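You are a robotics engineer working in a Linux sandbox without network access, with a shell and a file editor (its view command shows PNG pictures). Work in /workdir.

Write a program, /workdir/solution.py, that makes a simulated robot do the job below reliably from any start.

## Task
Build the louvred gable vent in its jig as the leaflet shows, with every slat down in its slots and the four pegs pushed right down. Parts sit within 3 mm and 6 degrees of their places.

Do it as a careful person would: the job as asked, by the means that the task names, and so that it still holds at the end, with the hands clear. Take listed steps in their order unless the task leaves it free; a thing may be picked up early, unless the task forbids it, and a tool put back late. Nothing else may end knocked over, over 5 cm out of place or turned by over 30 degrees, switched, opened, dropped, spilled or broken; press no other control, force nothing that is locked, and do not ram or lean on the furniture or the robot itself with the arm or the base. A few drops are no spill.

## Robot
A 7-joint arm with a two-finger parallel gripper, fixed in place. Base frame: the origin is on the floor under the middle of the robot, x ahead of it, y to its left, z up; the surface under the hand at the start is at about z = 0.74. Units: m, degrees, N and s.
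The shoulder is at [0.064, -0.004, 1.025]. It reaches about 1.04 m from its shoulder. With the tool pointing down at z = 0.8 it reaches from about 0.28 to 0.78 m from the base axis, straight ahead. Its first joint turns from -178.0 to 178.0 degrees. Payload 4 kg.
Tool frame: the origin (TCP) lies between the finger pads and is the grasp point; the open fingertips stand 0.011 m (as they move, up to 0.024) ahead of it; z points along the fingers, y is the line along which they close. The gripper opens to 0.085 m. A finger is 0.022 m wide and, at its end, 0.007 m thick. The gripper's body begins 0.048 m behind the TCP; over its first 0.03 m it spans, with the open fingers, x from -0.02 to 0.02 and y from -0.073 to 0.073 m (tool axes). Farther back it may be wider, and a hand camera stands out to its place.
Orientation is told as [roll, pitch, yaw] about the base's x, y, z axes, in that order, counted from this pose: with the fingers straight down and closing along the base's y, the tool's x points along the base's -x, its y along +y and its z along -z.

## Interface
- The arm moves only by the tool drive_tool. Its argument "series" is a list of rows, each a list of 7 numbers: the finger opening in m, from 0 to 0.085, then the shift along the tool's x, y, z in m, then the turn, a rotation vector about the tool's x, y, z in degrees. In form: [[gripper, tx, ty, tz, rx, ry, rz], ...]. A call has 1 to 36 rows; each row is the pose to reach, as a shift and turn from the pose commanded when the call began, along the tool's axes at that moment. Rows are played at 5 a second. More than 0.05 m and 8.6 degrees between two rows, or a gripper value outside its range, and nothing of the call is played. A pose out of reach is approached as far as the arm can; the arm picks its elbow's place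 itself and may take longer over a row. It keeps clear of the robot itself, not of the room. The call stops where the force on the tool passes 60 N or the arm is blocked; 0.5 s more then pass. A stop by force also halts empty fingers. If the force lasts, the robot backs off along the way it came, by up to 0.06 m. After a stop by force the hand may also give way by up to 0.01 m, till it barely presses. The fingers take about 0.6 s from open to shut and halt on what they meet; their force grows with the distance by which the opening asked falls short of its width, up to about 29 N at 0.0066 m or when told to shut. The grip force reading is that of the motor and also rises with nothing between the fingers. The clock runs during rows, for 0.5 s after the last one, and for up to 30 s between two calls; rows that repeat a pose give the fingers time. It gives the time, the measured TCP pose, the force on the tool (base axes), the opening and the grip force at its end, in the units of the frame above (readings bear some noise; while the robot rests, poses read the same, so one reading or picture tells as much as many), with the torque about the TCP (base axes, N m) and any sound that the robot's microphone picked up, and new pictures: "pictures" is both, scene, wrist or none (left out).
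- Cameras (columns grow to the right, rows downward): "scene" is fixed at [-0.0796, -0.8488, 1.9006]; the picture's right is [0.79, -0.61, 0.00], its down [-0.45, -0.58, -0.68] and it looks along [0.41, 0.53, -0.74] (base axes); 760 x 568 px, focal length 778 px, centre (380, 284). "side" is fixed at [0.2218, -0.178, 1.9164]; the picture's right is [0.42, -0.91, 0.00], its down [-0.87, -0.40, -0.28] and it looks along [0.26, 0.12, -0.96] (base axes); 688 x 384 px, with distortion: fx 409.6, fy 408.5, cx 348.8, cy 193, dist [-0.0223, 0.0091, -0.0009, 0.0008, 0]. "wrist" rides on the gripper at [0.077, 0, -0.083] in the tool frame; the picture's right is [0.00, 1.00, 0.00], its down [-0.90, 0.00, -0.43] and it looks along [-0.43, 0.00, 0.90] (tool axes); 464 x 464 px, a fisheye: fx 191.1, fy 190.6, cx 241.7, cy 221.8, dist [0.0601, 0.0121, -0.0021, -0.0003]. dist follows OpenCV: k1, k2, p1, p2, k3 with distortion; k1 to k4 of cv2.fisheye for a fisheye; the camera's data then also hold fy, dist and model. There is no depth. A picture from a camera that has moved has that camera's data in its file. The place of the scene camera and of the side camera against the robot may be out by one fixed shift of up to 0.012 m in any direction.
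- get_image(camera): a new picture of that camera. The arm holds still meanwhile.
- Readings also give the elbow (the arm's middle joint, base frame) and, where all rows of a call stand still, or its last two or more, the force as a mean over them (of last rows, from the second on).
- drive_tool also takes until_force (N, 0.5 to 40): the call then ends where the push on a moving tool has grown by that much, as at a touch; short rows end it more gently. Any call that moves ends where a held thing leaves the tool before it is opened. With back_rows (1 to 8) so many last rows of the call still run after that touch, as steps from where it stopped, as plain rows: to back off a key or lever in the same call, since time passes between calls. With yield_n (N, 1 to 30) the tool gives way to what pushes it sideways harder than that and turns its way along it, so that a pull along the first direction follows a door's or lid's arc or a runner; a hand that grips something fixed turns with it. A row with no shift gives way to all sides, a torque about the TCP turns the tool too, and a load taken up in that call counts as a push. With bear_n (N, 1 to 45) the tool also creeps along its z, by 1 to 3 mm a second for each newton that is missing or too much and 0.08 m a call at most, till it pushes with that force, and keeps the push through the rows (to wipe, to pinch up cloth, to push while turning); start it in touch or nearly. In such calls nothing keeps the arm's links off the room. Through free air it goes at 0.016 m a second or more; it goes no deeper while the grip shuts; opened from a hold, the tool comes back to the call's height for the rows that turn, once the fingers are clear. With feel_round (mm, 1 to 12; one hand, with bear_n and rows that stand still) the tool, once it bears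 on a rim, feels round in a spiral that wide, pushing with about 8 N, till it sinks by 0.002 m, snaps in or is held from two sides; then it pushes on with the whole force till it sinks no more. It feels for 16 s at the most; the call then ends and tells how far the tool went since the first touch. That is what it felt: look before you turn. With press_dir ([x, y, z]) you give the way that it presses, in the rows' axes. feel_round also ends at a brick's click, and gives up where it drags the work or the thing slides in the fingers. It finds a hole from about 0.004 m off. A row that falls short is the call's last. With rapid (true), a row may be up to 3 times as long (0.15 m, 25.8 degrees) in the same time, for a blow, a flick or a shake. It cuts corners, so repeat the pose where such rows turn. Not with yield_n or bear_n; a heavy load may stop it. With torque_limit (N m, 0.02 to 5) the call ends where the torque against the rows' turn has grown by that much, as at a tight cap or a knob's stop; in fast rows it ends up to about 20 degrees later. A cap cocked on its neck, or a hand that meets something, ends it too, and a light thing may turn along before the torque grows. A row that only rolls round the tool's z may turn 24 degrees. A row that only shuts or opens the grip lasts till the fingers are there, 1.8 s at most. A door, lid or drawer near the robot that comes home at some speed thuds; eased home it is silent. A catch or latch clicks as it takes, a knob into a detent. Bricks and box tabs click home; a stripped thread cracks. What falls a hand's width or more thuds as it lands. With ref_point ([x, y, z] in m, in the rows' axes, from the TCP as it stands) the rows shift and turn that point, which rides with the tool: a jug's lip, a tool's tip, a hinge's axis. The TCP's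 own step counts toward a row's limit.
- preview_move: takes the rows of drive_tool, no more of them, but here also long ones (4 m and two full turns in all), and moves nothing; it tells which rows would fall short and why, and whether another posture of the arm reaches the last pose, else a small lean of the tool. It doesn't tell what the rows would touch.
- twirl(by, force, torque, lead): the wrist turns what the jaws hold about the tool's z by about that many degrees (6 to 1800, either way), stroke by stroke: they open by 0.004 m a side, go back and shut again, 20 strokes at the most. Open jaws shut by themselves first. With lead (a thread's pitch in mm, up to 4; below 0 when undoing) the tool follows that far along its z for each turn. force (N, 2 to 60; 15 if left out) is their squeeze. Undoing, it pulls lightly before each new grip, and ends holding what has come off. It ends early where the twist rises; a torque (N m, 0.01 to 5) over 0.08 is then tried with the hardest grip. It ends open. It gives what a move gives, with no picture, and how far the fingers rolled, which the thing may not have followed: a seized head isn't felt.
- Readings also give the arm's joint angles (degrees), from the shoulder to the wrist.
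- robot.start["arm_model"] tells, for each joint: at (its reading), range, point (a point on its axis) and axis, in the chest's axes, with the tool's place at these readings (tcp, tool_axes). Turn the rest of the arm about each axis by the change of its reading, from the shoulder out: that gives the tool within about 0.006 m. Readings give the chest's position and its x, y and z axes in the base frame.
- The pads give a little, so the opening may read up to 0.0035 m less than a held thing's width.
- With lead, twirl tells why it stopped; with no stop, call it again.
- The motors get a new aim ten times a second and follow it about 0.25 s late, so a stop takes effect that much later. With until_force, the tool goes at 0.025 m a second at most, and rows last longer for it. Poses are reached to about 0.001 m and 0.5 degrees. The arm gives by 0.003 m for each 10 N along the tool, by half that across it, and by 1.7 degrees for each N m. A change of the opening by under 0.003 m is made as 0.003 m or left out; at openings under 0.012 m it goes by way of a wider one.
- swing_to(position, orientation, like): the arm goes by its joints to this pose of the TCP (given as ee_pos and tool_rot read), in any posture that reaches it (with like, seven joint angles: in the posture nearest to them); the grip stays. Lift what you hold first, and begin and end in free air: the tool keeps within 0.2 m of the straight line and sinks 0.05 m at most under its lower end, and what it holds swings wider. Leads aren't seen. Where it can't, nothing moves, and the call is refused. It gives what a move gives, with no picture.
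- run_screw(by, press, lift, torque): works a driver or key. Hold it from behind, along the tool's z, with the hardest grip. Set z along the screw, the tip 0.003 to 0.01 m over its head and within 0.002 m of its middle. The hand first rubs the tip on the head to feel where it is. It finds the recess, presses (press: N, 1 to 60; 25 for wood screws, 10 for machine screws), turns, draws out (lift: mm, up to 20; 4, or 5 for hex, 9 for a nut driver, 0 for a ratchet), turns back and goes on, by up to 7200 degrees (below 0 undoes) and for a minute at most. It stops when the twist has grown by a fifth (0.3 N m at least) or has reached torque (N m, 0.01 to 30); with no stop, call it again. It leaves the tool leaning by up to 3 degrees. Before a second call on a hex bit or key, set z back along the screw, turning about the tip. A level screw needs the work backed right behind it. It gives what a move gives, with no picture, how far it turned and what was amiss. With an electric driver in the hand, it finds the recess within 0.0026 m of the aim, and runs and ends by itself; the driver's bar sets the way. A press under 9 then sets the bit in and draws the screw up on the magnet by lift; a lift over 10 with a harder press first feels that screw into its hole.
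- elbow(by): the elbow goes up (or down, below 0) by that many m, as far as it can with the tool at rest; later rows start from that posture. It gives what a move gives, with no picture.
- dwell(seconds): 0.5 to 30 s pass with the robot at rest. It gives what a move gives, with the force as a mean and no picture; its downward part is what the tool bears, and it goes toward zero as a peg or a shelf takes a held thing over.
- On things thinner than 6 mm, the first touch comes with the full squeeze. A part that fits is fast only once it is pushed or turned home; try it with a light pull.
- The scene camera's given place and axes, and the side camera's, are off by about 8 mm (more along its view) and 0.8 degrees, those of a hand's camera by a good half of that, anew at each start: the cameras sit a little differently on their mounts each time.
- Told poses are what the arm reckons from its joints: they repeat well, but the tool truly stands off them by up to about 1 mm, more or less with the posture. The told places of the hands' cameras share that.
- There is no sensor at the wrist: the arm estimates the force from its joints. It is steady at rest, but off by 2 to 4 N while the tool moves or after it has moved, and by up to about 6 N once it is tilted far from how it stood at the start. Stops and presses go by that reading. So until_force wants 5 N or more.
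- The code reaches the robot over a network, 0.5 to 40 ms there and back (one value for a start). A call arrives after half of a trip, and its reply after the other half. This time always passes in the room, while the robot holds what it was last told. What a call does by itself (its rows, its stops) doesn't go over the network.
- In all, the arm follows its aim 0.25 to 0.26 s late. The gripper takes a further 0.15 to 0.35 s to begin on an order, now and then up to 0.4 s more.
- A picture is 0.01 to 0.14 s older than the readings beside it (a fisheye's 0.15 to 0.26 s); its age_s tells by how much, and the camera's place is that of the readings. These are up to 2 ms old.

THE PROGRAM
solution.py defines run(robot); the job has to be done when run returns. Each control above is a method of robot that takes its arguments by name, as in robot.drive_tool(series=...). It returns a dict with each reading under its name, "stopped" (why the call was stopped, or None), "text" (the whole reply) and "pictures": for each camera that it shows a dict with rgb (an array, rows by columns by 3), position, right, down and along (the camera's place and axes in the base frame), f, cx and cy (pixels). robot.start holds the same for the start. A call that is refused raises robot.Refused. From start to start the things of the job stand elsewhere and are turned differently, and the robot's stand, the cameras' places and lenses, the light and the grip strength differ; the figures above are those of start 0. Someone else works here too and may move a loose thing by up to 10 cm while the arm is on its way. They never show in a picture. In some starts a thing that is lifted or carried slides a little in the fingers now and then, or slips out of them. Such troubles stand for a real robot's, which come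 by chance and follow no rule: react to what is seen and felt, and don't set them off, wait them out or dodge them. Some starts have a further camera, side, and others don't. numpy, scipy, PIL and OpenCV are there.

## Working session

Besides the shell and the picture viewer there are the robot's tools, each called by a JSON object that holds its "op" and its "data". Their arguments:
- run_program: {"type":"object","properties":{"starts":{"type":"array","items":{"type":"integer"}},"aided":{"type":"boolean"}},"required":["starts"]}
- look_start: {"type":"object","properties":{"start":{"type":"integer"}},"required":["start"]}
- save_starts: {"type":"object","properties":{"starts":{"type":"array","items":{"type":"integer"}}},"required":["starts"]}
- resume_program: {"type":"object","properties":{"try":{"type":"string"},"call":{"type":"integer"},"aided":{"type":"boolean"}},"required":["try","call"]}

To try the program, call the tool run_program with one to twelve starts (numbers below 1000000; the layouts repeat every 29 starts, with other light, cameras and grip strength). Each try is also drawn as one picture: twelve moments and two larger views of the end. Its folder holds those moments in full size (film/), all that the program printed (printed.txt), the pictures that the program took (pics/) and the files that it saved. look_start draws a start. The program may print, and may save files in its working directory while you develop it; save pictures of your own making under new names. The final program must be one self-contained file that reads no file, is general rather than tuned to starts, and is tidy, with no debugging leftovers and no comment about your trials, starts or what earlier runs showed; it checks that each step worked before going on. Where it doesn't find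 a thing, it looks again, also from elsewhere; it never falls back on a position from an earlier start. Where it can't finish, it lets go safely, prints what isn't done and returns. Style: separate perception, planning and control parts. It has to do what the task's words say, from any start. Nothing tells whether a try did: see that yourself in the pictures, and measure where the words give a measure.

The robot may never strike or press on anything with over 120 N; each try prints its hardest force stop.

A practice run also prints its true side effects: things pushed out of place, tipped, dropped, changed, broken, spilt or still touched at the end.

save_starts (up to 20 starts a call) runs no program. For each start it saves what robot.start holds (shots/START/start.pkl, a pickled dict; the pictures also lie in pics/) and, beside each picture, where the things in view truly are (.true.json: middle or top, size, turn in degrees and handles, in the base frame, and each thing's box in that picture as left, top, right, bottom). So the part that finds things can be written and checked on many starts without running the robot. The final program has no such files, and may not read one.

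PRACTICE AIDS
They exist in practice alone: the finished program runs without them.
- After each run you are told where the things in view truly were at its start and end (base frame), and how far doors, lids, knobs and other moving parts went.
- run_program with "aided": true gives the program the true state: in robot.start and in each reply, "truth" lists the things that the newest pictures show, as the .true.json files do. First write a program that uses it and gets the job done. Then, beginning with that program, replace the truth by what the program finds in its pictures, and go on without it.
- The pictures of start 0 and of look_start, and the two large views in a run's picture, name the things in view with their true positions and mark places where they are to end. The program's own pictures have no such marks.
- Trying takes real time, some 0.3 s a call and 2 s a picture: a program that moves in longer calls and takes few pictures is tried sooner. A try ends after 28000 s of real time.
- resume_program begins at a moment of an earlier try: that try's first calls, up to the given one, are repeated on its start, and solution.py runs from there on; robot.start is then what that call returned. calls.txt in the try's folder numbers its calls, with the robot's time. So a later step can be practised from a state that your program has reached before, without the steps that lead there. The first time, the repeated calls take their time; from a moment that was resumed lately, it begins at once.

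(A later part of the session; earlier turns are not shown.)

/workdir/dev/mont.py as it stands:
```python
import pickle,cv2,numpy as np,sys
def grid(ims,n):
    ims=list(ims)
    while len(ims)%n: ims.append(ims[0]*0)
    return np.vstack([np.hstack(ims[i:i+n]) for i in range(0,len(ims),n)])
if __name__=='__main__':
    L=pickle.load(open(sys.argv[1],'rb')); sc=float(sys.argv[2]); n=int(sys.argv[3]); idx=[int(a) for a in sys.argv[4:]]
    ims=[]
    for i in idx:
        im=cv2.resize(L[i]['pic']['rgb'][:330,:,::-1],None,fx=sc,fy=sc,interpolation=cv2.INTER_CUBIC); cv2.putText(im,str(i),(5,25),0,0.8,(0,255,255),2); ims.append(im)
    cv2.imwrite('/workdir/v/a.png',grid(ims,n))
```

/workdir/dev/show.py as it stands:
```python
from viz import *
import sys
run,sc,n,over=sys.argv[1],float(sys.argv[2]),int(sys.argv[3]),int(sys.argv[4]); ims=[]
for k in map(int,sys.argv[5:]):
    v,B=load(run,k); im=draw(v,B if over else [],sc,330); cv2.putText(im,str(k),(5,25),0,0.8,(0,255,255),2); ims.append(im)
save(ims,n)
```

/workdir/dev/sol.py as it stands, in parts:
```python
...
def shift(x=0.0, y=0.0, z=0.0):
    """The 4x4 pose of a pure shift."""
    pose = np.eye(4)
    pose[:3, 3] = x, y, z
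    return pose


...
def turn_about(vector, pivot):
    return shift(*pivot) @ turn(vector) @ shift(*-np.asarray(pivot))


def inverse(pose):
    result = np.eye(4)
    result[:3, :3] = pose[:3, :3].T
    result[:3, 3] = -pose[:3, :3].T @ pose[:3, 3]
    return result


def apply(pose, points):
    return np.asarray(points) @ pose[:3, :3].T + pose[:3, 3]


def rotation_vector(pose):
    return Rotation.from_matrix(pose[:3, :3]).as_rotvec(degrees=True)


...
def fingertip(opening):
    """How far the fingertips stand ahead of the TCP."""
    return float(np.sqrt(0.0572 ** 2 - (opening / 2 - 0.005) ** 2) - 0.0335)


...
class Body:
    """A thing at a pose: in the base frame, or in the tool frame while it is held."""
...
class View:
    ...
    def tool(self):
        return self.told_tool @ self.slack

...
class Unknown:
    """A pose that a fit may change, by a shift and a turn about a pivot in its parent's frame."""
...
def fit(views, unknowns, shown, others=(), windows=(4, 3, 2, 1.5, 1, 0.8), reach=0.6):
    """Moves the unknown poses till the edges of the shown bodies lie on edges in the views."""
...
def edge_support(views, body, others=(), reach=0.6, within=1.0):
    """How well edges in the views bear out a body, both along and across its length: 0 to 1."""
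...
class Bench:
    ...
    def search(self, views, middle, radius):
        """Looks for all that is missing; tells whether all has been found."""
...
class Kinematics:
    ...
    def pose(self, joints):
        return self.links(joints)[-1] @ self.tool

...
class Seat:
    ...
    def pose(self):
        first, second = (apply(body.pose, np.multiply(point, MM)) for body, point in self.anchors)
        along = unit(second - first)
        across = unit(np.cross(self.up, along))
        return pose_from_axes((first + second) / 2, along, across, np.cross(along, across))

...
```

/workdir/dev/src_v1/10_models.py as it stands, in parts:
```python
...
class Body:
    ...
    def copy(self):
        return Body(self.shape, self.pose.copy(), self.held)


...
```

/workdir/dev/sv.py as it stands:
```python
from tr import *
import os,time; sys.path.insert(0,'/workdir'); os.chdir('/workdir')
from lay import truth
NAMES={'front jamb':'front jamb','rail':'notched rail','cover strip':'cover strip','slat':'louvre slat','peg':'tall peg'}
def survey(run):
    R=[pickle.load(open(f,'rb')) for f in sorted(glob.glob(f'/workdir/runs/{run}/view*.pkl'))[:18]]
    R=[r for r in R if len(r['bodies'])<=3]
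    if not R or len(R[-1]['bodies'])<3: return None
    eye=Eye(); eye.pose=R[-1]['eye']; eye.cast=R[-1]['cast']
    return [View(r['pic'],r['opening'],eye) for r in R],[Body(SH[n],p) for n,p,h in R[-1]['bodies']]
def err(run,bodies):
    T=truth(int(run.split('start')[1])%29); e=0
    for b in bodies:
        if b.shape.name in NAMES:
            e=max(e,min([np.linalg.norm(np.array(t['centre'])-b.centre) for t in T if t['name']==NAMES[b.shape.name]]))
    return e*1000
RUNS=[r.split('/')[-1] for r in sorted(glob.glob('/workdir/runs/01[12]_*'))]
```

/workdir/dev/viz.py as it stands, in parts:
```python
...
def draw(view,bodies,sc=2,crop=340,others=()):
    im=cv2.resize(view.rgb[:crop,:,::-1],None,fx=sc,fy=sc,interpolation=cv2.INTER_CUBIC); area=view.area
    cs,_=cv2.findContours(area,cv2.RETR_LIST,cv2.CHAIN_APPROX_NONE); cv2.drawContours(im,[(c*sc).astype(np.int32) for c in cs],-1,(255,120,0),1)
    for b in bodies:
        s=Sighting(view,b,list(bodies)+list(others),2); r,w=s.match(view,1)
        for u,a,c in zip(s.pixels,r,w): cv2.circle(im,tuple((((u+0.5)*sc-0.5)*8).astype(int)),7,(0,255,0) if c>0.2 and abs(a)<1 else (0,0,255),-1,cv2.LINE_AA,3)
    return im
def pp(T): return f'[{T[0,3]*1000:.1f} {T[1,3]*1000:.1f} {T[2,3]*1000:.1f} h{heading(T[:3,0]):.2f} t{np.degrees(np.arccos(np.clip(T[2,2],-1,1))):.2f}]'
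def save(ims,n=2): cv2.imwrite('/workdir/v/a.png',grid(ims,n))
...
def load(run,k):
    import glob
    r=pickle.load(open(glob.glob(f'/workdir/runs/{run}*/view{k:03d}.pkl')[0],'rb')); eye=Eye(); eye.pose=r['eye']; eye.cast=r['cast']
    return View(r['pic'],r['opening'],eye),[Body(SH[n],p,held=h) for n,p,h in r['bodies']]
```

View /workdir/v/a.png

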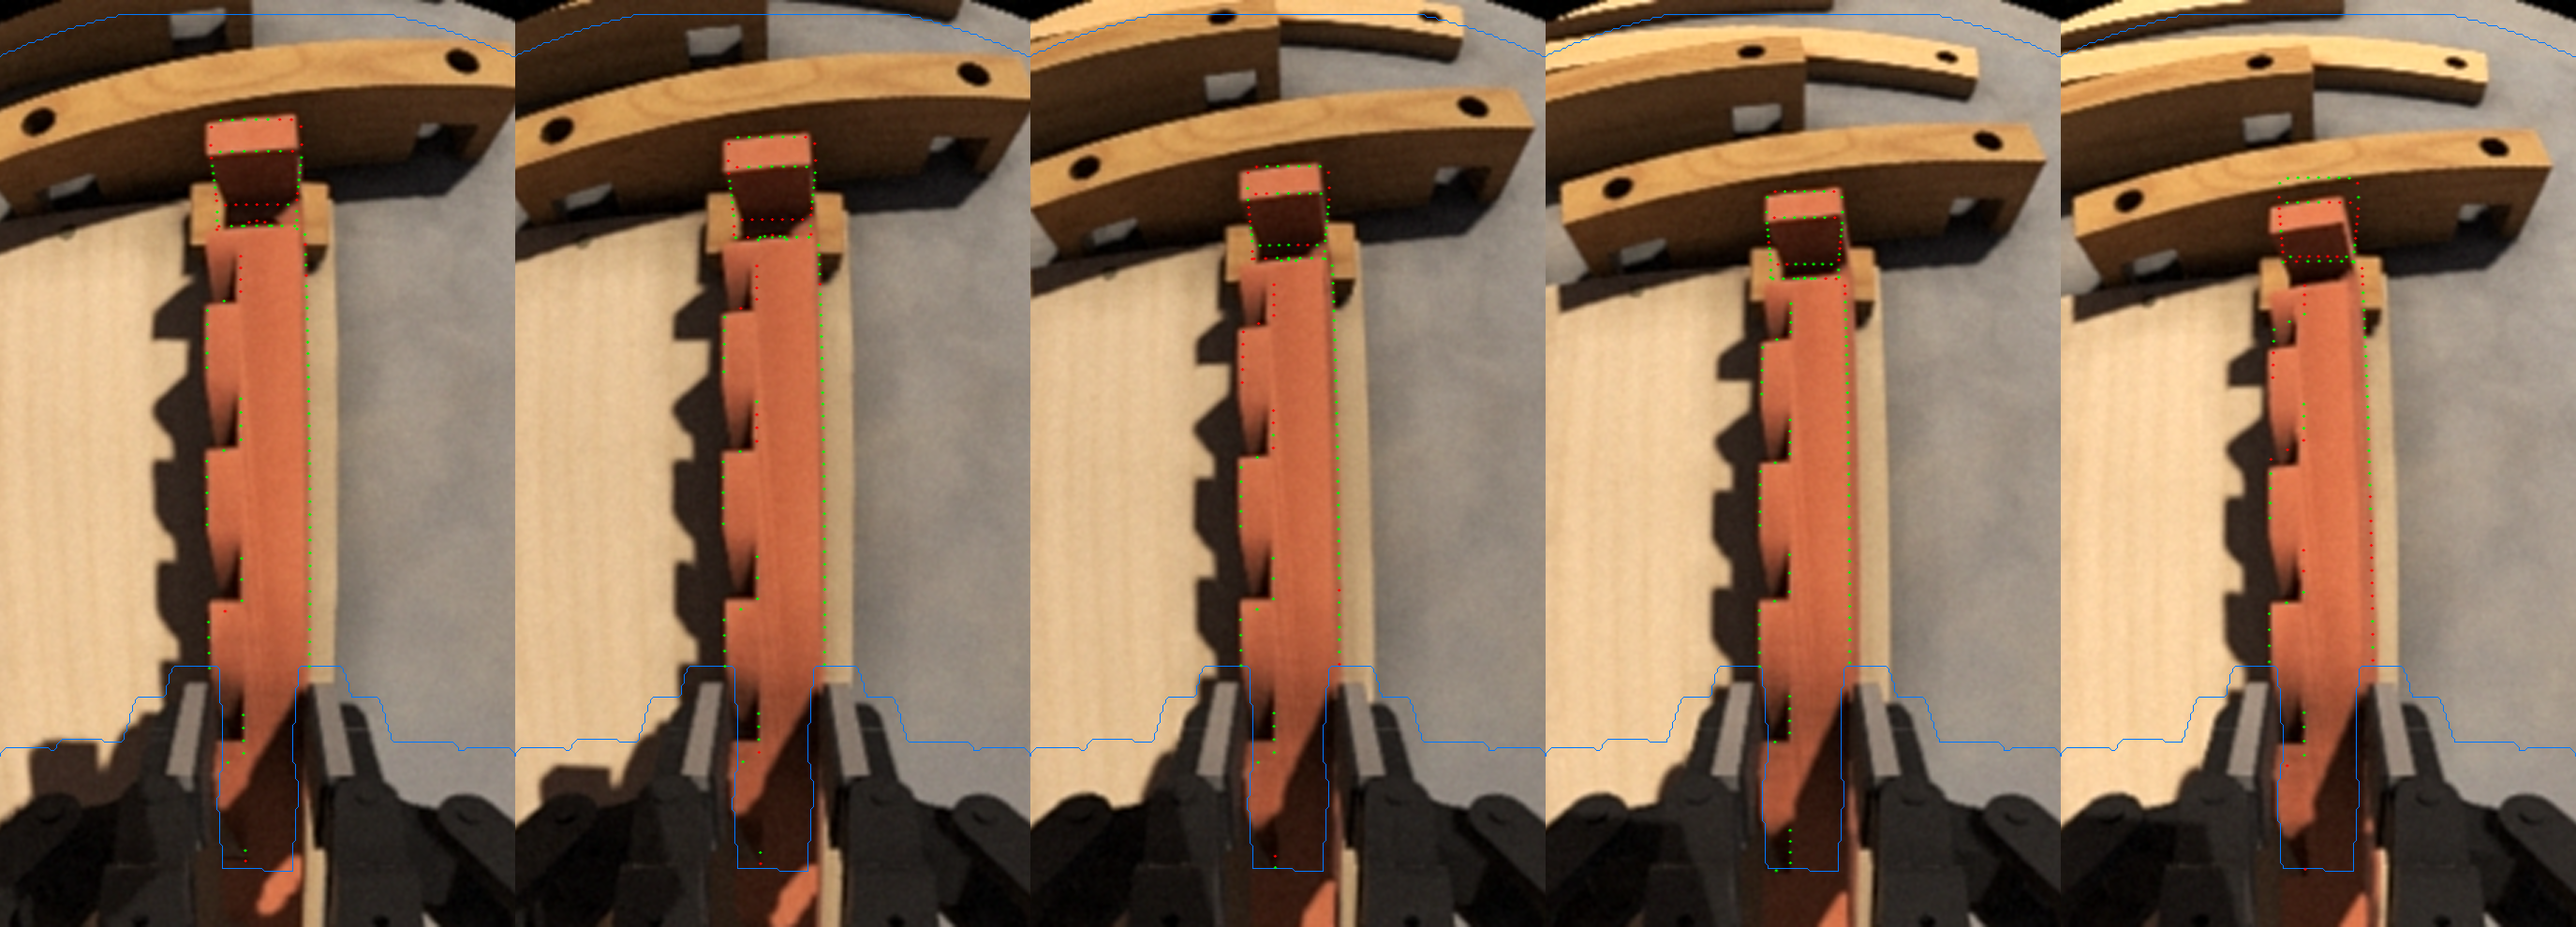

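```bash
cd /workdir/dev; cat > t30.py <<'E'
from viz import *
import sys
run='014_start208'
ims=[]
for k in (18,19,20,21,22):
    v,B=load(run,k); held=[b for b in B if b.held][0]; others=[b for b in B if not b.held]
    if k==18: first=held.pose.copy()
    pad=(0,0,fingertip(v.opening)-0.008); res=[]
    for drop in np.arange(0.008,0.03,0.003):
      for pitch in np.arange(-20,8,2.):
        start=shift(*-drop*v.tool[2,:3]*[1,0,1])@turn_about(pitch*Y,pad)@first
        body=Body(held.shape,start,held=True)
        fit([v],[Unknown(body,(0.005,0.0005,0.005,2,5,0.3),pivot=pad)],[body],others,(4,3,2,1.5,1))
        res.append((edge_support([v],body,others),drop,pitch,body.pose))
    res.sort(key=lambda r:-r[0]); print(k)
    for r in res[:3]:
        d=inverse(first)@r[3]; tips=apply(inverse(r[3]),[[s*0.011,0,fingertip(v.opening)] for s in (-1,1)])*1000
        print('  %.3f'%r[0],np.array(r[1:3]),d[:3,3]*1000,rotation_vector(d),pp(v.tool@r[3]), 'ends z',(apply(v.tool@r[3],[[-.164,0,-.025],[.164,0,-.025]])[:,2]-0.752)*1000,'tips depth',25-tips[:,2])
    im=draw(v,[Body(held.shape,res[0][3],held=True)],3,330,others)[:,300*3//2:600*3//2+100]; ims.append(im)
save(ims,5)
E
OMP_NUM_THREADS=1 python3 t30.py; grep -h "aim" ../runs/01[34]*/notes.txt | awk '{gsub(/\[|\]/,""); d=sqrt($5*$5+$6*$6+$7*$7); if (d>1.5) print}' | head -40
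```

```text
18
  0.764 [ 0.01 -6.  ] [-3.76 -0.52 -9.62] [-0.68  3.21  0.69] [449.1 268.0 805.5 h-44.45 t3.15] ends z [37.35 19.75] tips depth [12.61  5.74]
  0.755 [ 0.02 -2.  ] [ -3.19  -0.82 -11.65] [-1.48  2.54  0.62] [449.3 267.4 803.5 h-44.53 t2.83] ends z [33.42 19.59] tips depth [10.49  3.87]
  0.753 [ 0.01 -4.  ] [-3.55 -0.49 -9.83] [-0.65  3.12  0.67] [449.3 267.9 805.3 h-44.47 t3.05] ends z [36.88 19.79] tips depth [12.4   5.56]
19
  0.773 [ 0.03 -2.  ] [ -2.38   0.05 -20.69] [-1.23  2.35  0.44] [451.7 267.0 788.5 h-44.73 t1.70] ends z [ 9.62 13.32] tips depth [ 1.49 -5.07]
  0.770 [0.03 0.  ] [ -2.33  -0.03 -20.98] [-1.44  2.22  0.49] [451.7 266.9 788.2 h-44.67 t1.95] ends z [ 8.97 13.41] tips depth [ 1.18 -5.33]
  0.765 [ 0.03 -2.  ] [ -2.4    0.02 -20.68] [-1.4   2.43  0.38] [451.7 266.9 788.5 h-44.79 t1.83] ends z [ 9.86 13.12] tips depth [ 1.52 -5.07]
20
  0.752 [ 0.03 -6.  ] [-6.4  -0.42 -9.35] [-0.28 10.06  0.58] [450.3 270.1 799.4 h-45.32 t2.45] ends z [29.3  15.61] tips depth [13.5   4.18]
  0.742 [ 0.03 -4.  ] [ -6.45  -0.38 -10.1 ] [-0.42  9.75  0.5 ] [450.4 270.1 798.7 h-45.42 t2.13] ends z [27.67 15.73] tips depth [12.71  3.5 ]
  0.738 [ 0.02 -6.  ] [-6.42 -0.41 -9.05] [-0.24 10.15  0.57] [450.2 270.1 799.7 h-45.33 t2.55] ends z [29.85 15.66] tips depth [13.8   4.45]
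21
  0.878 [  0.02 -12.  ] [ -6.35   0.02 -21.8 ] [-0.44 10.7   0.2 ] [454.1 268.8 787.1 h-45.03 t0.91] ends z [ 7.87 12.31] tips depth [ 1.33 -8.2 ]
  0.876 [  0.02 -14.  ] [ -6.33  -0.   -21.55] [-0.49 10.8   0.2 ] [454.1 268.8 787.3 h-45.03 t0.85] ends z [ 8.42 12.26] tips depth [ 1.61 -7.97]
  0.874 [  0.01 -16.  ] [ -6.32  -0.01 -21.28] [-0.5  10.88  0.2 ] [454.1 268.9 787.6 h-45.04 t0.80] ends z [ 8.89 12.31] tips depth [ 1.88 -7.72]
22
  0.707 [  0.01 -12.  ] [-5.26 -0.2   3.74] [ 2.18 16.71  0.81] [449.4 268.3 816.1 h-44.08 t5.84] ends z [53.61 24.78] tips depth [27.26 15.7 ]
  0.675 [  0.01 -14.  ] [-5.2  -0.23  4.18] [ 2.17 16.91  0.83] [449.4 268.3 816.5 h-44.05 t6.02] ends z [54.64 24.65] tips depth [27.72 16.09]
  0.664 [  0.01 -12.  ] [-5.82 -0.33  2.1 ] [ 1.72 16.2   0.76] [449.2 268.4 814.3 h-44.21 t5.18] ends z [50.44 24.46] tips depth [25.48 14.08]
c239 v68   aim 0.943 -0.5 -0.1 -16.1 | -0.07 0.91 -0.11
c261 v74   aim 0.945 -0.6 0.1 -3.6 | 0.08 -0.08 0.22
c246 v69   aim 0.949 0.6 -0.1 -1.5 | 0.09 -1.07 0.07
c238 v68   aim 0.863 0.3 0.1 -13.9 | 0.10 1.27 0.14
c255 v73   aim 0.94 0.0 -0.1 -2.8 | 0.01 0.64 -0.04
c292 v86   aim 0.955 -0.7 0.1 1.4 | 0.09 0.29 0.09
c265 v74   aim 0.818 -0.3 -0.3 2.6 | 0.11 0.83 0.19
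c291 v82   aim 0.92 -0.7 0.4 3.2 | -0.05 0.99 -0.07
c293 v83   aim 0.959 0.5 -0.4 -2.7 | 0.14 -0.91 0.15
c242 v67   aim 0.925 -0.8 0.2 1.8 | -0.07 1.25 -0.10
c244 v68   aim 0.935 0.4 -0.1 -1.6 | 0.08 -0.80 0.02
c303 v86   aim 0.96 0.2 0.2 -2.5 | 0.03 -0.11 -0.05
c262 v72   aim 0.942 -0.5 -0.1 2.9 | 0.11 0.95 0.14
c239 v66   aim 0.949 -0.3 -0.0 -2.2 | 0.06 0.82 0.12
c299 v86   aim 0.95 -0.4 0.3 2.6 | -0.08 0.88 -0.14
c223 v60   aim 0.938 0.8 -0.0 -1.7 | 0.03 -1.53 0.01
c211 v56   aim 0.947 0.2 0.0 -6.6 | -0.11 -0.52 -0.22
c302 v87   aim 0.917 -0.5 0.4 4.1 | -0.19 1.44 -0.20
c43 v18   aim 0.716 -3.8 -0.1 -9.5 | 0.15 3.28 0.63
c45 v19   aim 0.745 -1.5 -0.2 1.3 | -0.16 2.75 0.09
c49 v20   aim 0.705 -3.3 -0.2 4.1 | -0.01 5.24 0.15
c53 v21   aim 0.842 4.4 0.3 -14.5 | -0.43 0.29 -0.53
c57 v22   aim 0.574 -2.0 1.1 -2.1 | 0.70 4.93 0.90
c201 v54   aim 0.921 0.6 -0.2 -6.8 | -0.01 -1.33 0.02
c223 v60   aim 0.949 0.6 -0.1 -1.7 | 0.05 -1.19 0.06
```

```bash
cd /workdir/dev; cat > t30.py <<'E'
from viz import *
import sys
run='014_start208'
ims=[]
for k in (18,19,20):
    v,B=load(run,k); held=[b for b in B if b.held][0]; others=[b for b in B if not b.held]
    if k==18: first=held.pose.copy()
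    pad=(0,0,fingertip(v.opening)-0.008); res=[]
    for drop in np.arange(0.016,0.025,0.002):
      for pitch in np.arange(-10,4,1.5):
       for roll in (-4,-2,0,2):
        start=shift(*-drop*v.tool[2,:3]*[1,0,1])@turn_about(pitch*Y,pad)@turn_about(roll*X,(0,0,fingertip(v.opening)))@first
        body=Body(held.shape,start,held=True)
        fit([v],[Unknown(body,(0.005,0.0005,0.005,2,5,0.3),pivot=pad)],[body],others,(4,3,2,1.5,1))
        res.append((edge_support([v],body,others),drop,pitch,body.pose,roll))
    res.sort(key=lambda r:-r[0]); print(k)
    for r in res[:5]:
        d=inverse(first)@r[3]; tips=apply(inverse(r[3]),[[s*0.011,0,fingertip(v.opening)] for s in (-1,1)])*1000
        print('  %.3f'%r[0],r[1:3],r[4],d[:3,3]*1000,rotation_vector(d),pp(v.tool@r[3]), 'ends z',(apply(v.tool@r[3],[[-.164,0,-.025],[.164,0,-.025]])[:,2]-0.752)*1000,'tips depth',25-tips[:,2])
    im=draw(v,[Body(held.shape,res[0][3],held=True)],4,330,others)[:,200*4:290*4]; ims.append(im)
    im=draw(v,[],4,330,others)[:,200*4:290*4]; ims.append(im)
save(ims,6)
E
OMP_NUM_THREADS=1 python3 t30.py
```

```text
18
  0.804 (np.float64(0.024000000000000007), np.float64(2.0)) -4 [ -1.36  -0.69 -19.37] [-3.36  0.02  0.2 ] [450.7 266.2 795.8 h-44.92 t3.36] ends z [18.49 19.11] tips depth [ 2.41 -3.28]
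  0.798 (np.float64(0.022000000000000006), np.float64(0.5)) -4 [ -1.39  -0.71 -19.24] [-3.24  0.06  0.22] [450.6 266.2 795.9 h-44.91 t3.24] ends z [18.75 19.12] tips depth [ 2.55 -3.16]
  0.794 (np.float64(0.024000000000000007), np.float64(0.5)) -4 [ -1.37  -0.69 -19.37] [-3.37  0.03  0.22] [450.7 266.2 795.8 h-44.91 t3.37] ends z [18.51 19.1 ] tips depth [ 2.41 -3.28]
  0.793 (np.float64(0.020000000000000004), np.float64(0.5)) -4 [ -1.42  -0.72 -19.08] [-3.17  0.12  0.23] [450.6 266.2 796.0 h-44.90 t3.17] ends z [19.05 19.12] tips depth [ 2.71 -3.01]
  0.790 (np.float64(0.024000000000000007), np.float64(-1.0)) -4 [ -1.37  -0.64 -19.39] [-3.21  0.03  0.22] [450.7 266.2 795.7 h-44.90 t3.22] ends z [18.51 19.06] tips depth [ 2.4  -3.29]
19
  0.806 (np.float64(0.022000000000000006), np.float64(-2.5)) -2 [ -2.35  -0.28 -20.56] [-2.24  2.43  0.47] [451.5 266.7 788.6 h-44.71 t2.65] ends z [10.01 13.24] tips depth [ 1.63 -4.95]
  0.803 (np.float64(0.024000000000000007), np.float64(0.5)) -2 [ -2.35  -0.27 -20.73] [-2.22  2.31  0.47] [451.5 266.7 788.4 h-44.72 t2.65] ends z [ 9.5  13.41] tips depth [ 1.45 -5.09]
  0.795 (np.float64(0.024000000000000007), np.float64(-1.0)) -4 [ -2.37  -0.5  -20.53] [-2.89  2.42  0.46] [451.3 266.6 788.6 h-44.74 t3.28] ends z [10.04 13.3 ] tips depth [ 1.66 -4.92]
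  0.795 (np.float64(0.022000000000000006), np.float64(-1.0)) -2 [ -2.35  -0.27 -20.6 ] [-2.22  2.39  0.47] [451.5 266.7 788.6 h-44.72 t2.64] ends z [ 9.87 13.31] tips depth [ 1.59 -4.98]
  0.795 (np.float64(0.024000000000000007), np.float64(-1.0)) -2 [ -2.35  -0.28 -20.67] [-2.24  2.36  0.47] [451.5 266.7 788.5 h-44.72 t2.66] ends z [ 9.69 13.34] tips depth [ 1.51 -5.04]
20
  0.738 (np.float64(0.022000000000000006), np.float64(-5.5)) 0 [-6.46 -0.43 -8.92] [-0.29 10.16  0.57] [450.2 270.2 799.9 h-45.33 t2.55] ends z [30.01 15.75] tips depth [13.92  4.57]
  0.735 (np.float64(0.024000000000000007), np.float64(-5.5)) 0 [-6.39 -0.41 -9.37] [-0.32 10.05  0.54] [450.3 270.1 799.4 h-45.37 t2.44] ends z [29.26 15.61] tips depth [13.47  4.16]
  0.731 (np.float64(0.022000000000000006), np.float64(-7.0)) 0 [-6.46 -0.4  -8.69] [-0.15 10.26  0.6 ] [450.2 270.2 800.1 h-45.29 t2.68] ends z [30.52 15.69] tips depth [14.16  4.77]
  0.727 (np.float64(0.016), np.float64(-10.0)) -4 [-6.73 -0.92 -7.04] [-1.65 10.75  0.75] [449.5 270.2 801.7 h-45.28 t3.20] ends z [33.56 15.86] tips depth [15.76  6.21]
  0.725 (np.float64(0.022000000000000006), np.float64(-8.5)) -4 [ -4.58  -0.37 -20.33] [-2.94  7.16  0.58] [452.7 267.9 788.8 h-45.53 t2.18] ends z [10.39 13.24] tips depth [ 2.49 -5.79]
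```

View /workdir/v/a.png

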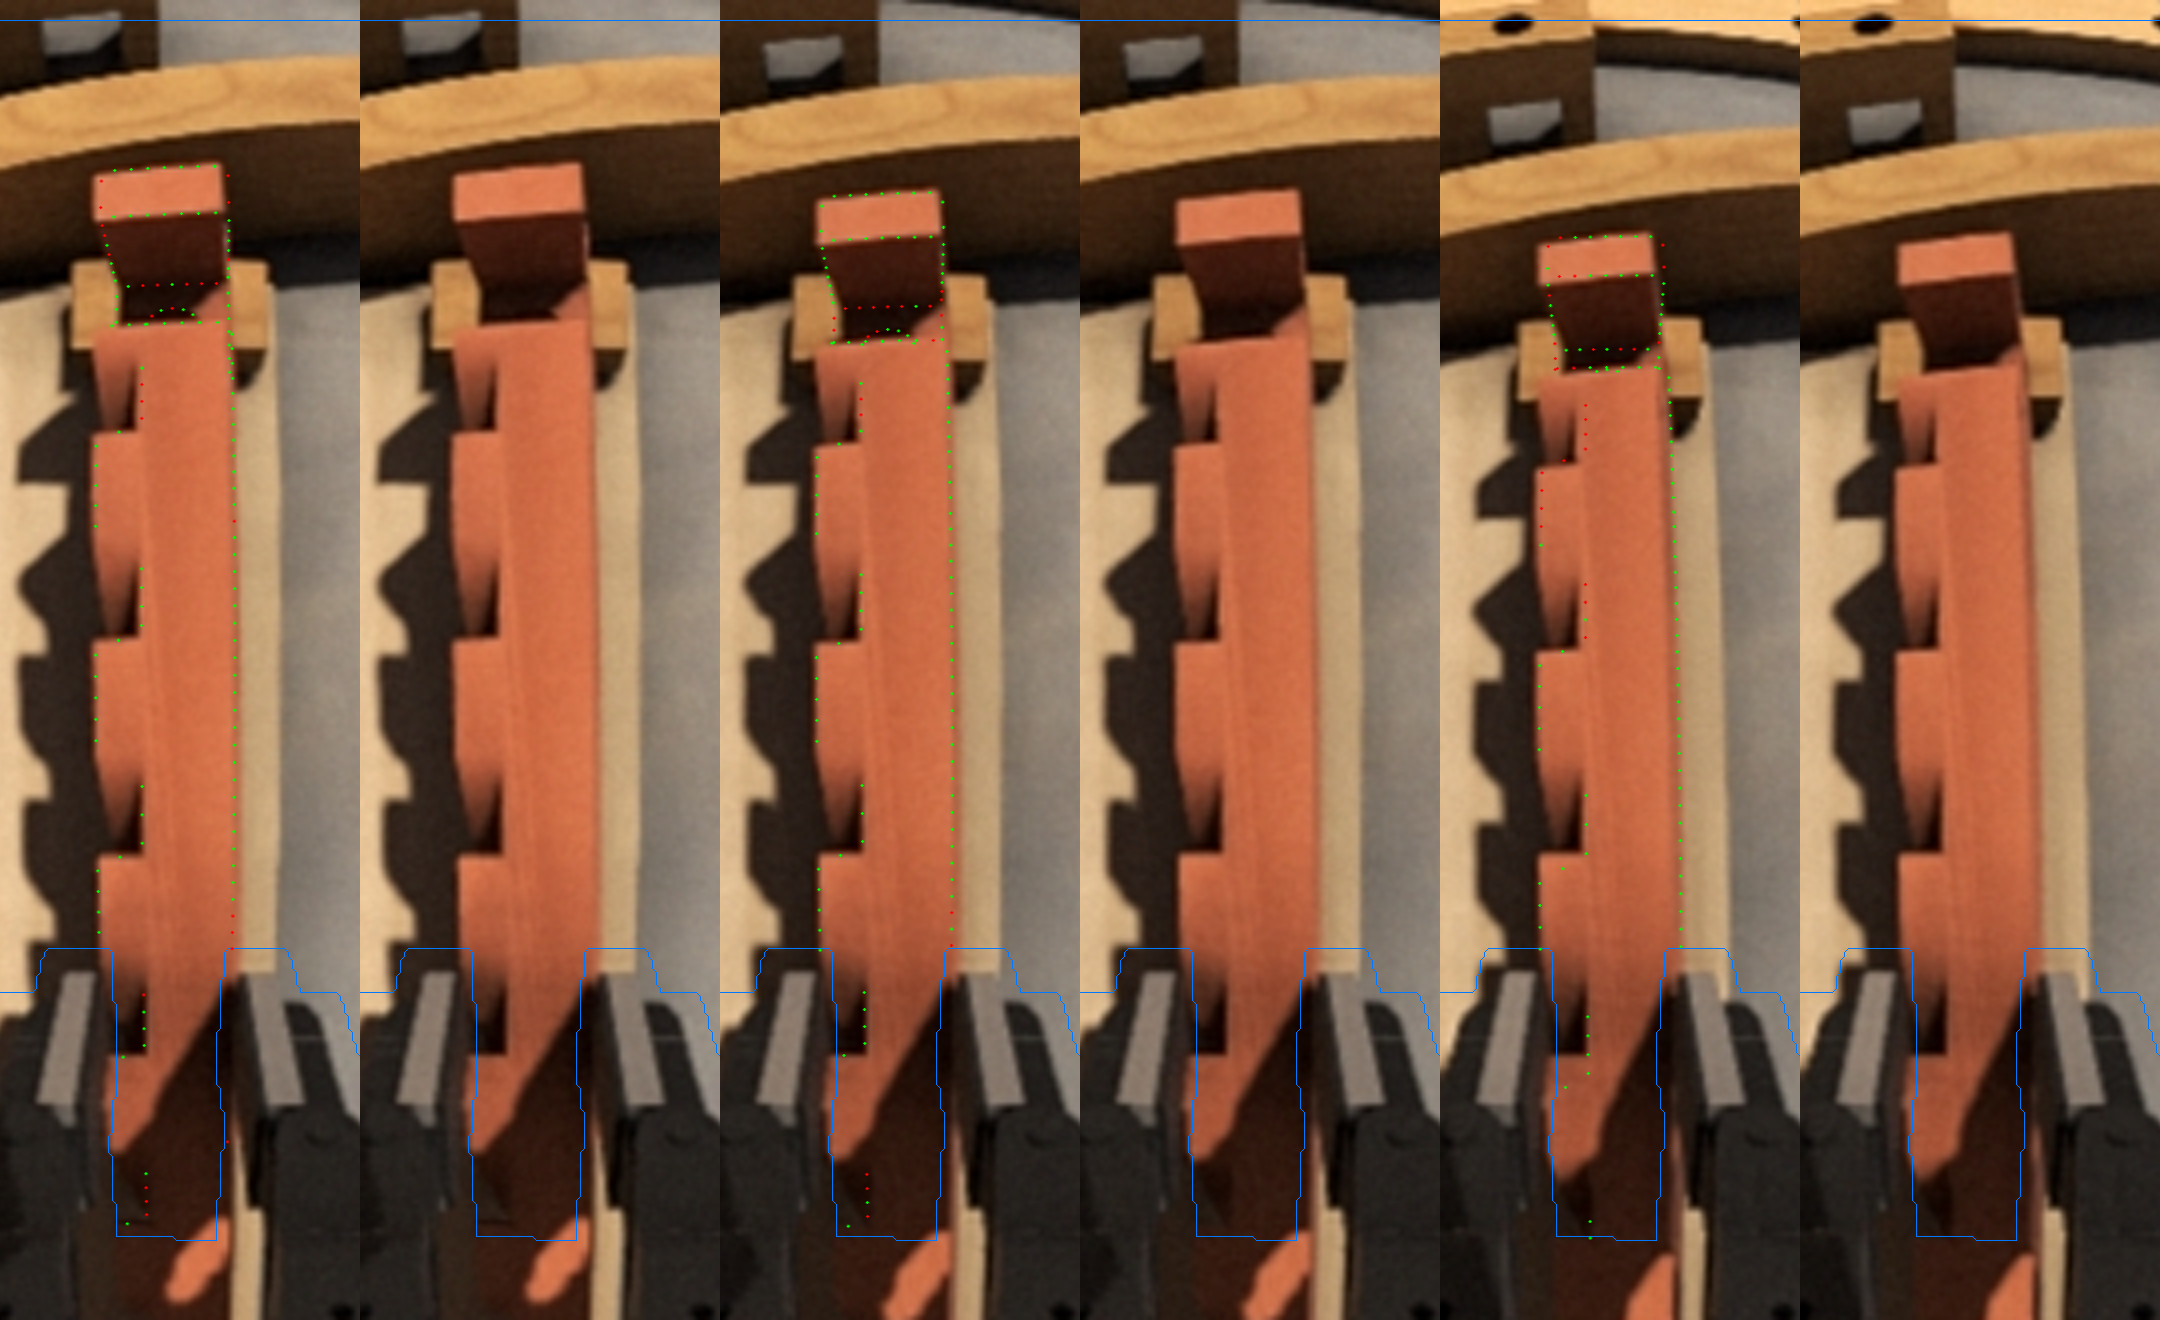

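```bash
cd /workdir/runs; for d in 014_start20[1357]; do echo $d; grep -B3 -A7 TROUBLE $d/notes.txt | grep -v "confirm" | cut -c1-170; done; cd ../dev; python3 show.py 014_start206 1.4 3 0 96 97 98 99 100 101
```

```text
014_start201
c60 v23   held 0.008 [0.3 -0.0 -0.1 | -0.00 0.09 -0.00]
c61 v23 TROUBLE it slipped out of the fingers | stopped in row 5: the held thing left the tool; the commanded pose is now the measured one
c70 v27   find_part slat 0.762 [595.8 181.7 775.9 h32.86 t0.10] last [596.6 181.7 775.7 h32.76 t0.03]
c70 v27 slat 1 slat [595.8 181.7 775.9 h32.86 t0.10] cost 0.3 hold [0.0 0.0 31.7 | 180.00 0.00 0.00] 0.022 0
--
c262 v72   held 0.032 [-0.1 -0.1 -0.3 | 0.01 -0.07 -0.03]
c263 v72 TROUBLE it slipped out of the fingers | stopped in row 4: the held thing left the tool; the commanded pose is now the measured one
c272 v76   find_part cover strip 0.922 [474.3 -421.0 747.1 h-0.19 t0.00] last [476.0 -421.0 747.3 h-0.51 t0.00]
c272 v76 cover strip 1 cover strip [474.3 -421.0 747.1 h-0.19 t0.00] cost 0.2 hold [-3.9 0.0 18.3 | 179.32 -0.00 15.69] 0.052 0
c281 v79   held 0.032 [0.4 -0.1 -0.2 | 0.01 0.11 -0.10]
c283 v80   aim 0.955 [-0.5 0.1 0.1 | -0.01 -0.26 0.02]
c285 v81   aim 0.96 [0.0 -0.0 -0.0 | -0.01 -0.01 0.00]
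014_start203
c50 v20 slat 1 slat [673.7 309.6 775.8 h169.65 t0.06] cost 0.3 hold [0.0 0.0 31.7 | 180.00 0.00 0.00] 0.022 0
c56 v22 TROUBLE it is not where it was | None
c65 v26   find_group slat rack 7 0.737 [676.7 327.6 752.9 h169.83 t0.00]
c65 v26 slat 1 slat [673.2 309.6 775.7 h169.78 t0.20] cost 0.3 hold [0.0 0.0 31.7 | 180.00 0.00 0.00] 0.022 0
c74 v29   held 0.0079 [0.5 0.0 1.8 | 0.00 -0.02 0.00]
c76 v30   aim 0.674 [0.1 -0.2 0.0 | 0.08 0.00 -0.17]
--
c267 v74 cover strip 2 cover strip [595.0 -377.8 747.4 h2.21 t0.00] cost 0.2 hold [-3.9 0.0 18.3 | 179.32 -0.00 15.69] 0.052 0
c277 v77 TROUBLE it slipped out of the fingers | stopped in row 4: the held thing left the tool; the commanded pose is now the measured one
c286 v81   find_part cover strip 0.969 [594.3 -378.9 747.2 h3.32 t0.00] last [594.8 -377.9 747.3 h2.18 t0.00]
c286 v81 cover strip 2 cover strip [594.3 -378.9 747.2 h3.32 t0.00] cost 0.2 hold [-3.9 0.0 18.3 | 179.32 -0.00 15.69] 0.052 0
c295 v84   held 0.032 [0.1 -0.2 0.5 | 0.01 0.31 0.03]
c297 v85   aim 0.96 [-0.2 0.0 0.0 | -0.00 -0.14 0.03]
c299 v86   aim 0.95 [-0.4 0.3 2.6 | -0.08 0.88 -0.14]
014_start205
c269 v72   held 0.0319 [-0.3 -0.1 0.8 | 0.01 -0.07 -0.17]
c270 v72 TROUBLE it slipped out of the fingers | stopped in row 11: the held thing left the tool; the commanded pose is now the measured one
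c279 v76   find_group cover strip 1 0.95 [701.6 204.0 747.4 h76.44 t0.00]
c279 v76   find_part cover strip 0.95 [701.6 204.0 747.4 h76.44 t0.00] last [814.7 36.6 747.4 h40.77 t0.00]
c279 v76 cover strip 2 cover strip [701.6 204.0 747.4 h76.44 t0.00] cost 0.2 hold [-3.9 0.0 18.3 | 179.32 -0.00 15.69] 0.052 0
c288 v79   held 0.0319 [-0.4 0.0 0.0 | -0.00 0.23 0.15]
c290 v80   aim 0.955 [-0.4 -0.1 -0.7 | -0.01 0.30 -0.09]
014_start207
c31 v14 front jamb front jamb [412.8 183.6 765.1 h-45.28 t0.00] cost 0 hold [-6.0 0.0 28.5 | 178.46 -0.00 23.49] 0.044 0
c40 v17 TROUBLE it slipped out of the fingers | stopped in row 4: the held thing left the tool; the commanded pose is now the measured one
c49 v21   find_part front jamb 0.8 [412.9 184.2 765.0 h-45.60 t0.01] last [412.6 183.7 765.1 h-45.27 t0.00]
c49 v21 front jamb front jamb [412.9 184.2 765.0 h-45.60 t0.01] cost 0 hold [-6.0 0.0 28.5 | 178.46 -0.00 23.49] 0.044 0
c58 v24   held 0.0242 [0.2 -0.1 -0.1 | 0.05 -0.02 -0.15]
c60 v25   aim 0.773 [0.1 0.1 -0.4 | 0.01 -0.10 -0.03]
c62 v26   aim 0.794 [-0.1 -0.0 0.6 | 0.10 0.27 0.04]
```

View /workdir/v/a.png

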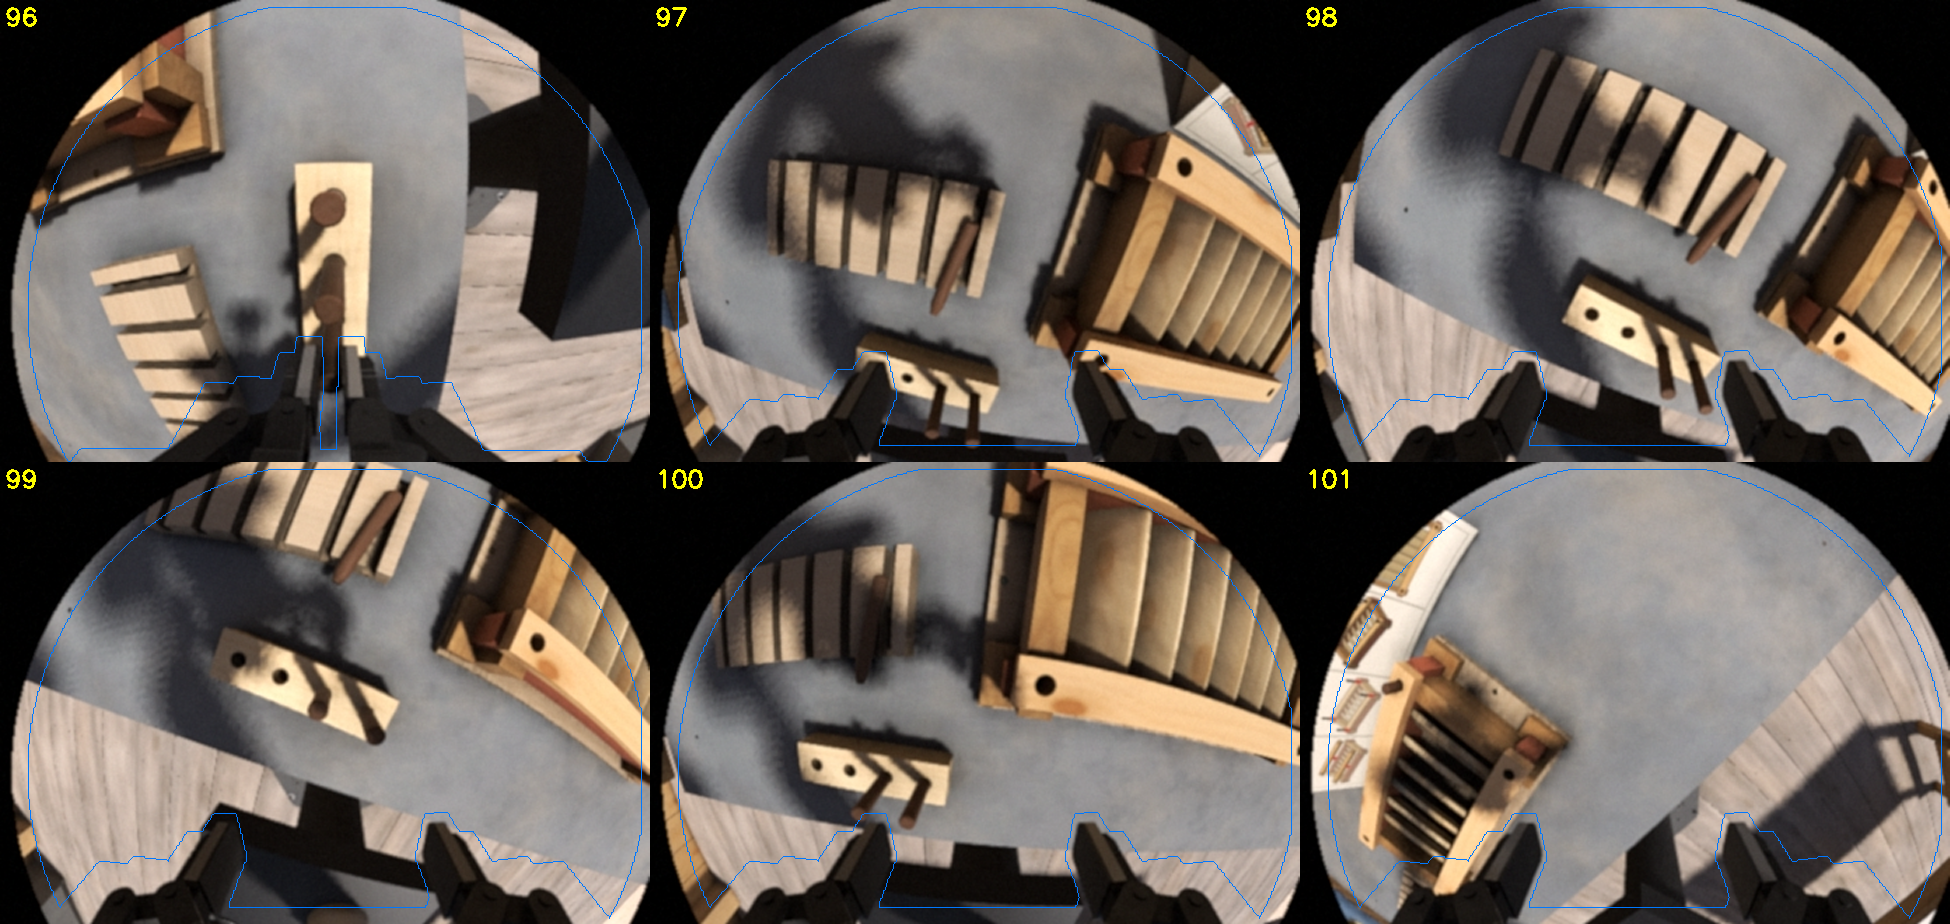

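```bash
cd /workdir/dev; cat > t31.py <<'E'
import glob,re,numpy as np
for f in sorted(glob.glob('/workdir/runs/*/trace.txt')):
    L=open(f).read().split('\n'); 
    def rd(l):
        c=float(re.search(r'clock: ([\d.]+)',l).group(1)); p=np.array(eval(re.search(r'ee_pos: (\[.*?\])',l).group(1))); o=float(re.search(r'opening: ([-\d.]+)',l).group(1)); return c,p,o
    for i,l in enumerate(L):
        if 'left the tool' in l:
            j=i
            while "'until_force': 20" not in L[j] and j>i-25: j-=1
            a,b=rd(L[j-1]),rd(l); print(f.split('/')[3],i+1,'calls since lift',i-j,'t %.1f'%(b[0]-a[0]),'dz %.0f dxy %.0f'%((b[1]-a[1])[2]*1000,np.linalg.norm((b[1]-a[1])[:2])*1000),'width',a[2])
E
python3 t31.py; cat t28.py; cat plan.py
```

```text
011_start105 61 calls since lift 0 t 1.8 dz 31 dxy 0 width 0.008
012_start102 158 calls since lift 1 t 2.9 dz 90 dxy 24 width 0.008
012_start115 157 calls since lift 0 t 1.7 dz 30 dxy 0 width 0.0081
012_start118 133 calls since lift 0 t 1.7 dz 29 dxy 1 width 0.008
013_start130 114 calls since lift 0 t 1.6 dz 30 dxy 1 width 0.0079
013_start135 238 calls since lift 1 t 3.3 dz 117 dxy 26 width 0.024
014_start201 61 calls since lift 1 t 3.1 dz 103 dxy 15 width 0.008
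014_start201 263 calls since lift 1 t 3.0 dz 115 dxy 18 width 0.032
014_start203 277 calls since lift 0 t 1.6 dz 30 dxy 0 width 0.032
014_start205 270 calls since lift 1 t 4.4 dz 119 dxy 254 width 0.0319
014_start206 61 calls since lift 0 t 1.4 dz 26 dxy 1 width 0.0081
014_start206 125 calls since lift 0 t 1.7 dz 30 dxy 1 width 0.0081
014_start206 341 calls since lift 1 t 3.8 dz 115 dxy 112 width 0.012
014_start206 411 calls since lift 0 t 1.8 dz 30 dxy 1 width 0.012
014_start207 40 calls since lift 0 t 1.6 dz 29 dxy 1 width 0.0242
014_start208 58 calls since lift 18 t 46.3 dz 44 dxy 95 width 0.0241
from plan import *
from scipy.spatial import ConvexHull
TEETH={RAIL:(95.05,7,-22),FRONT_JAMB:(158.2,-1,11.5)}
def rolls(K,part,obst,why=None):
    side=np.sign(part.pose[2,1]); x,y,z=TEETH[part.shape]; best=(np.inf,None)
    pivot=np.array([0,-12*side,-25])*MM
    for end,lean,flip in itertools.product((-1,1),(45,35,55,25),(-1,1)):
        d=-side*Y*np.cos(np.radians(lean))-Z*np.sin(np.radians(lean))
        hold=pose_from_axes(np.array([end*x,side*y,z])*MM,np.cross(flip*X,d),flip*X,d)@shift(z=-fingertip(0.011))
        ms=[raised(part.pose@turn_about(a*-side*X,pivot),0.002*a/76) for a in (0,38,76)]
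        assert ms[-1][2,2]>0.9
        c=max(pose_cost(K,m@hold,0.019,obst,-0.04*(m@hold)[:3,2]) for m in ms)
        if clearance(hand_at(hold,0.019),[Body(part.shape,np.eye(4))],0.01)<0.0003: c=np.inf
        if clearance(Body(part.shape,ms[-1]),obst,0.01)<0.003: c=np.inf
        if c<best[0]: best=(c,(end,lean,flip))
    return best
GRIPS[RAIL].append((ON_SIDE,10,(18,),(0,-20,20))); GRIPS[FRONT_JAMB]+=[(a@s,10,(18,),(0,-20,20)) for a in (UPRIGHT,turn(180*Z)) for s in (ON_SIDE,inverse(ON_SIDE))]
def one(s):
    K=Kinematics(pickle.load(open(f'/workdir/shots/{s}/start.pkl','rb'))); b=bench_of(s); out=[]; rng=np.random.default_rng(s)
    for seat in seats(b):
        if seat.shape is STRIP: break
        c=plan_choice(K,b,seat); part=c[0] if c else b.parts(seat.shape)[0]; b.pick(part)
        if part.shape in TEETH:
            for side in (-1,1):
                fr=on_table(*part.centre[:2],heading(part.pose[:3,0])+rng.uniform(-10,10))@shift(y=-0.03*side)
                att=turn(90*side*X); ly,=placed([resting(part.shape,att)],fr)
                if clearance(ly,b.bodies())<0: out.append('--'); continue
                c,o=rolls(K,ly,b.bodies())
                if o: out.append('ok'); continue
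                n=0
                for f in b.vacated:
                    for dx,dy,a in itertools.product((0,-0.05,0.05),(0,-0.03,0.03),(0,180,20,-20,160,200)):
                        p,=placed([resting(part.shape,att)],f@shift(dx,dy)@turn(a*Z))
                        if n<3 and clearance(p,b.bodies())>0.012 and rolls(K,p,b.bodies())[1] and plan_grasp(K,ly,Parking(p),b.bodies()): n+=1
                out.append(f'm{n}')
            out.append('|')
        b.seated.append(Body(seat.shape,seat.pose))
    return f'{s} '+' '.join(out)
with Pool(2) as p:
    for l in p.imap(one,range(29)): print(l,flush=True)
# offline plan check on all layouts
from sv import *
from multiprocessing import Pool
KNOWN={}
for d in sorted(glob.glob('/workdir/runs/0[01]*')):
    fs=sorted(glob.glob(d+'/view*.pkl'))
    if len(fs)>14:
        r=pickle.load(open(fs[14],'rb'))
        b={n:p for n,p,h in r['bodies']}
        if 'leaflet' in b: KNOWN[int(d.split('start')[1])%29]=(b['jig'],b['leaflet'])
def bench_of(s):
    T=truth(s); get=lambda n:[t for t in T if t['name']==n]; b=Bench(); b.missing=[]
    if s in KNOWN: jig,leaf=KNOWN[s]
    else:
        j0,l0=KNOWN[13]; P=pickle.load(open(f'/workdir/shots/{s}/start.pkl','rb'))['pictures']['scene']
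        def red(j):
            q=apply(j@BACK_SEAT,BACK_JAMB.shell)-P['position']; z=q@P['along']; u=(P['cx']+P['f']*(q@P['right'])/z).astype(int).clip(0,759); v=(P['cy']+P['f']*(q@P['down'])/z).astype(int).clip(0,P['rgb'].shape[0]-1)
            c=np.log(P['rgb'][v,u]+10.); return np.clip(c[:,0]-c[:,1],0,0.5).mean()
        jig=max([j for j,_ in KNOWN.values()],key=red)
        if get('back jamb'):
            t=get('back jamb')[0]; a=t['yaw']; a=a if np.cos(np.radians(a+90)-np.arctan2(t['centre'][1],t['centre'][0]))>0 else a+180
            jig=on_table(*t['centre'][:2],a)@shift(y=-0.077)
        leaf=jig@inverse(j0)@l0
    b.jig,jamb=placed(JIG_GROUP,jig); b.seated=[jamb]; b.fixtures=[b.jig,Body(LEAFLET,leaf)]
    for n,sh in (('front jamb',FRONT_JAMB),('notched rail',RAIL),('cover strip',STRIP)):
        for t in get(n):
            a=t['yaw']
            b.loose+=placed([resting(sh)],on_table(*t['centre'][:2],a))
    for n,g,off in (('louvre slat',KIT[1],90),('tall peg',KIT[2],0)):
        P=np.array([t['centre'][:2] for t in get(n)]); d=np.linalg.svd(P-P.mean(0))[2][0]
        bs=placed(g,on_table(*P.mean(0),heading(d)+off)); b.loose+=bs
        for x in bs[1:]: x.holder=bs[0]
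    return b
def one(s):
    K=Kinematics(pickle.load(open(f'/workdir/shots/{s}/start.pkl','rb'))); b=bench_of(s); out=[]; t0=time.process_time()
    for seat in seats(b):
        for _ in range(3):
            c=plan_choice(K,b,seat)
            if c: break
            for part in b.parts(seat.shape):
                r=plan_rake(K,part,seat,b.bodies(part))
                if r: d=(r[1]-r[0])[:3,3]; part.pose=shift(*d*(1-0.02/np.linalg.norm(d)))@part.pose; out.append(f'RAKE{np.linalg.norm(d)*1000:.0f}'); break
            else:
                cl=plan_clearing(K,b,seat)
                if not cl: return f'{s} '+' '.join(out)+' FAIL '+seat.label
                b.pick(cl[0]); b.loose.append(cl[2].body); out.append('CLEAR')
        part,g=c; b.pick(part); held=Body(part.shape,inverse(g.hold.pose),held=True); p=part.pose@g.taken@g.hold.pose; goal=seat.pose@g.seated@g.hold.pose; f=''
        v=plan_view(K,np.array([*part.centre[:2],part.highest+0.17]),heading(p[:3,0]))
        if v is None or clearance(hand_at(v,WIDE),b.bodies())<0.02: f+='V'
        elif route(K,v,shift(*0.04*way_out(p,Z))@p,g.opening,None,b.bodies()) is None: f+='A'
        if route(K,raised(p,0.03),seat.backed_out(goal,seat.travel+0.025),g.hold.width,held,b.bodies()) is None: f+='R'
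        if seat.shape in SMALL:
            top=plan_press(K,seat,b.bodies(),goal)
            if top is None: f+='P'
            elif route(K,shift(*0.04*way_out(goal,seat.up))@goal,seat.backed_out(top,0.05),0.0,None,b.bodies()) is None: f+='Q'
            elif angle_between(top,goal)>12: f+='t'
        out.append(f'{g.cost:.1f}{f}'+('s' if g.short else '')); b.seated.append(Body(seat.shape,seat.pose))
    return f'{s} '+' '.join(out)+f' {time.process_time()-t0:.0f}s'
if __name__=='__main__':
  cv2.setNumThreads(1)
  with Pool(2) as p:
    for l in p.imap(one,[int(a) for a in sys.argv[1:]] or range(29)): print(l,flush=True)
```

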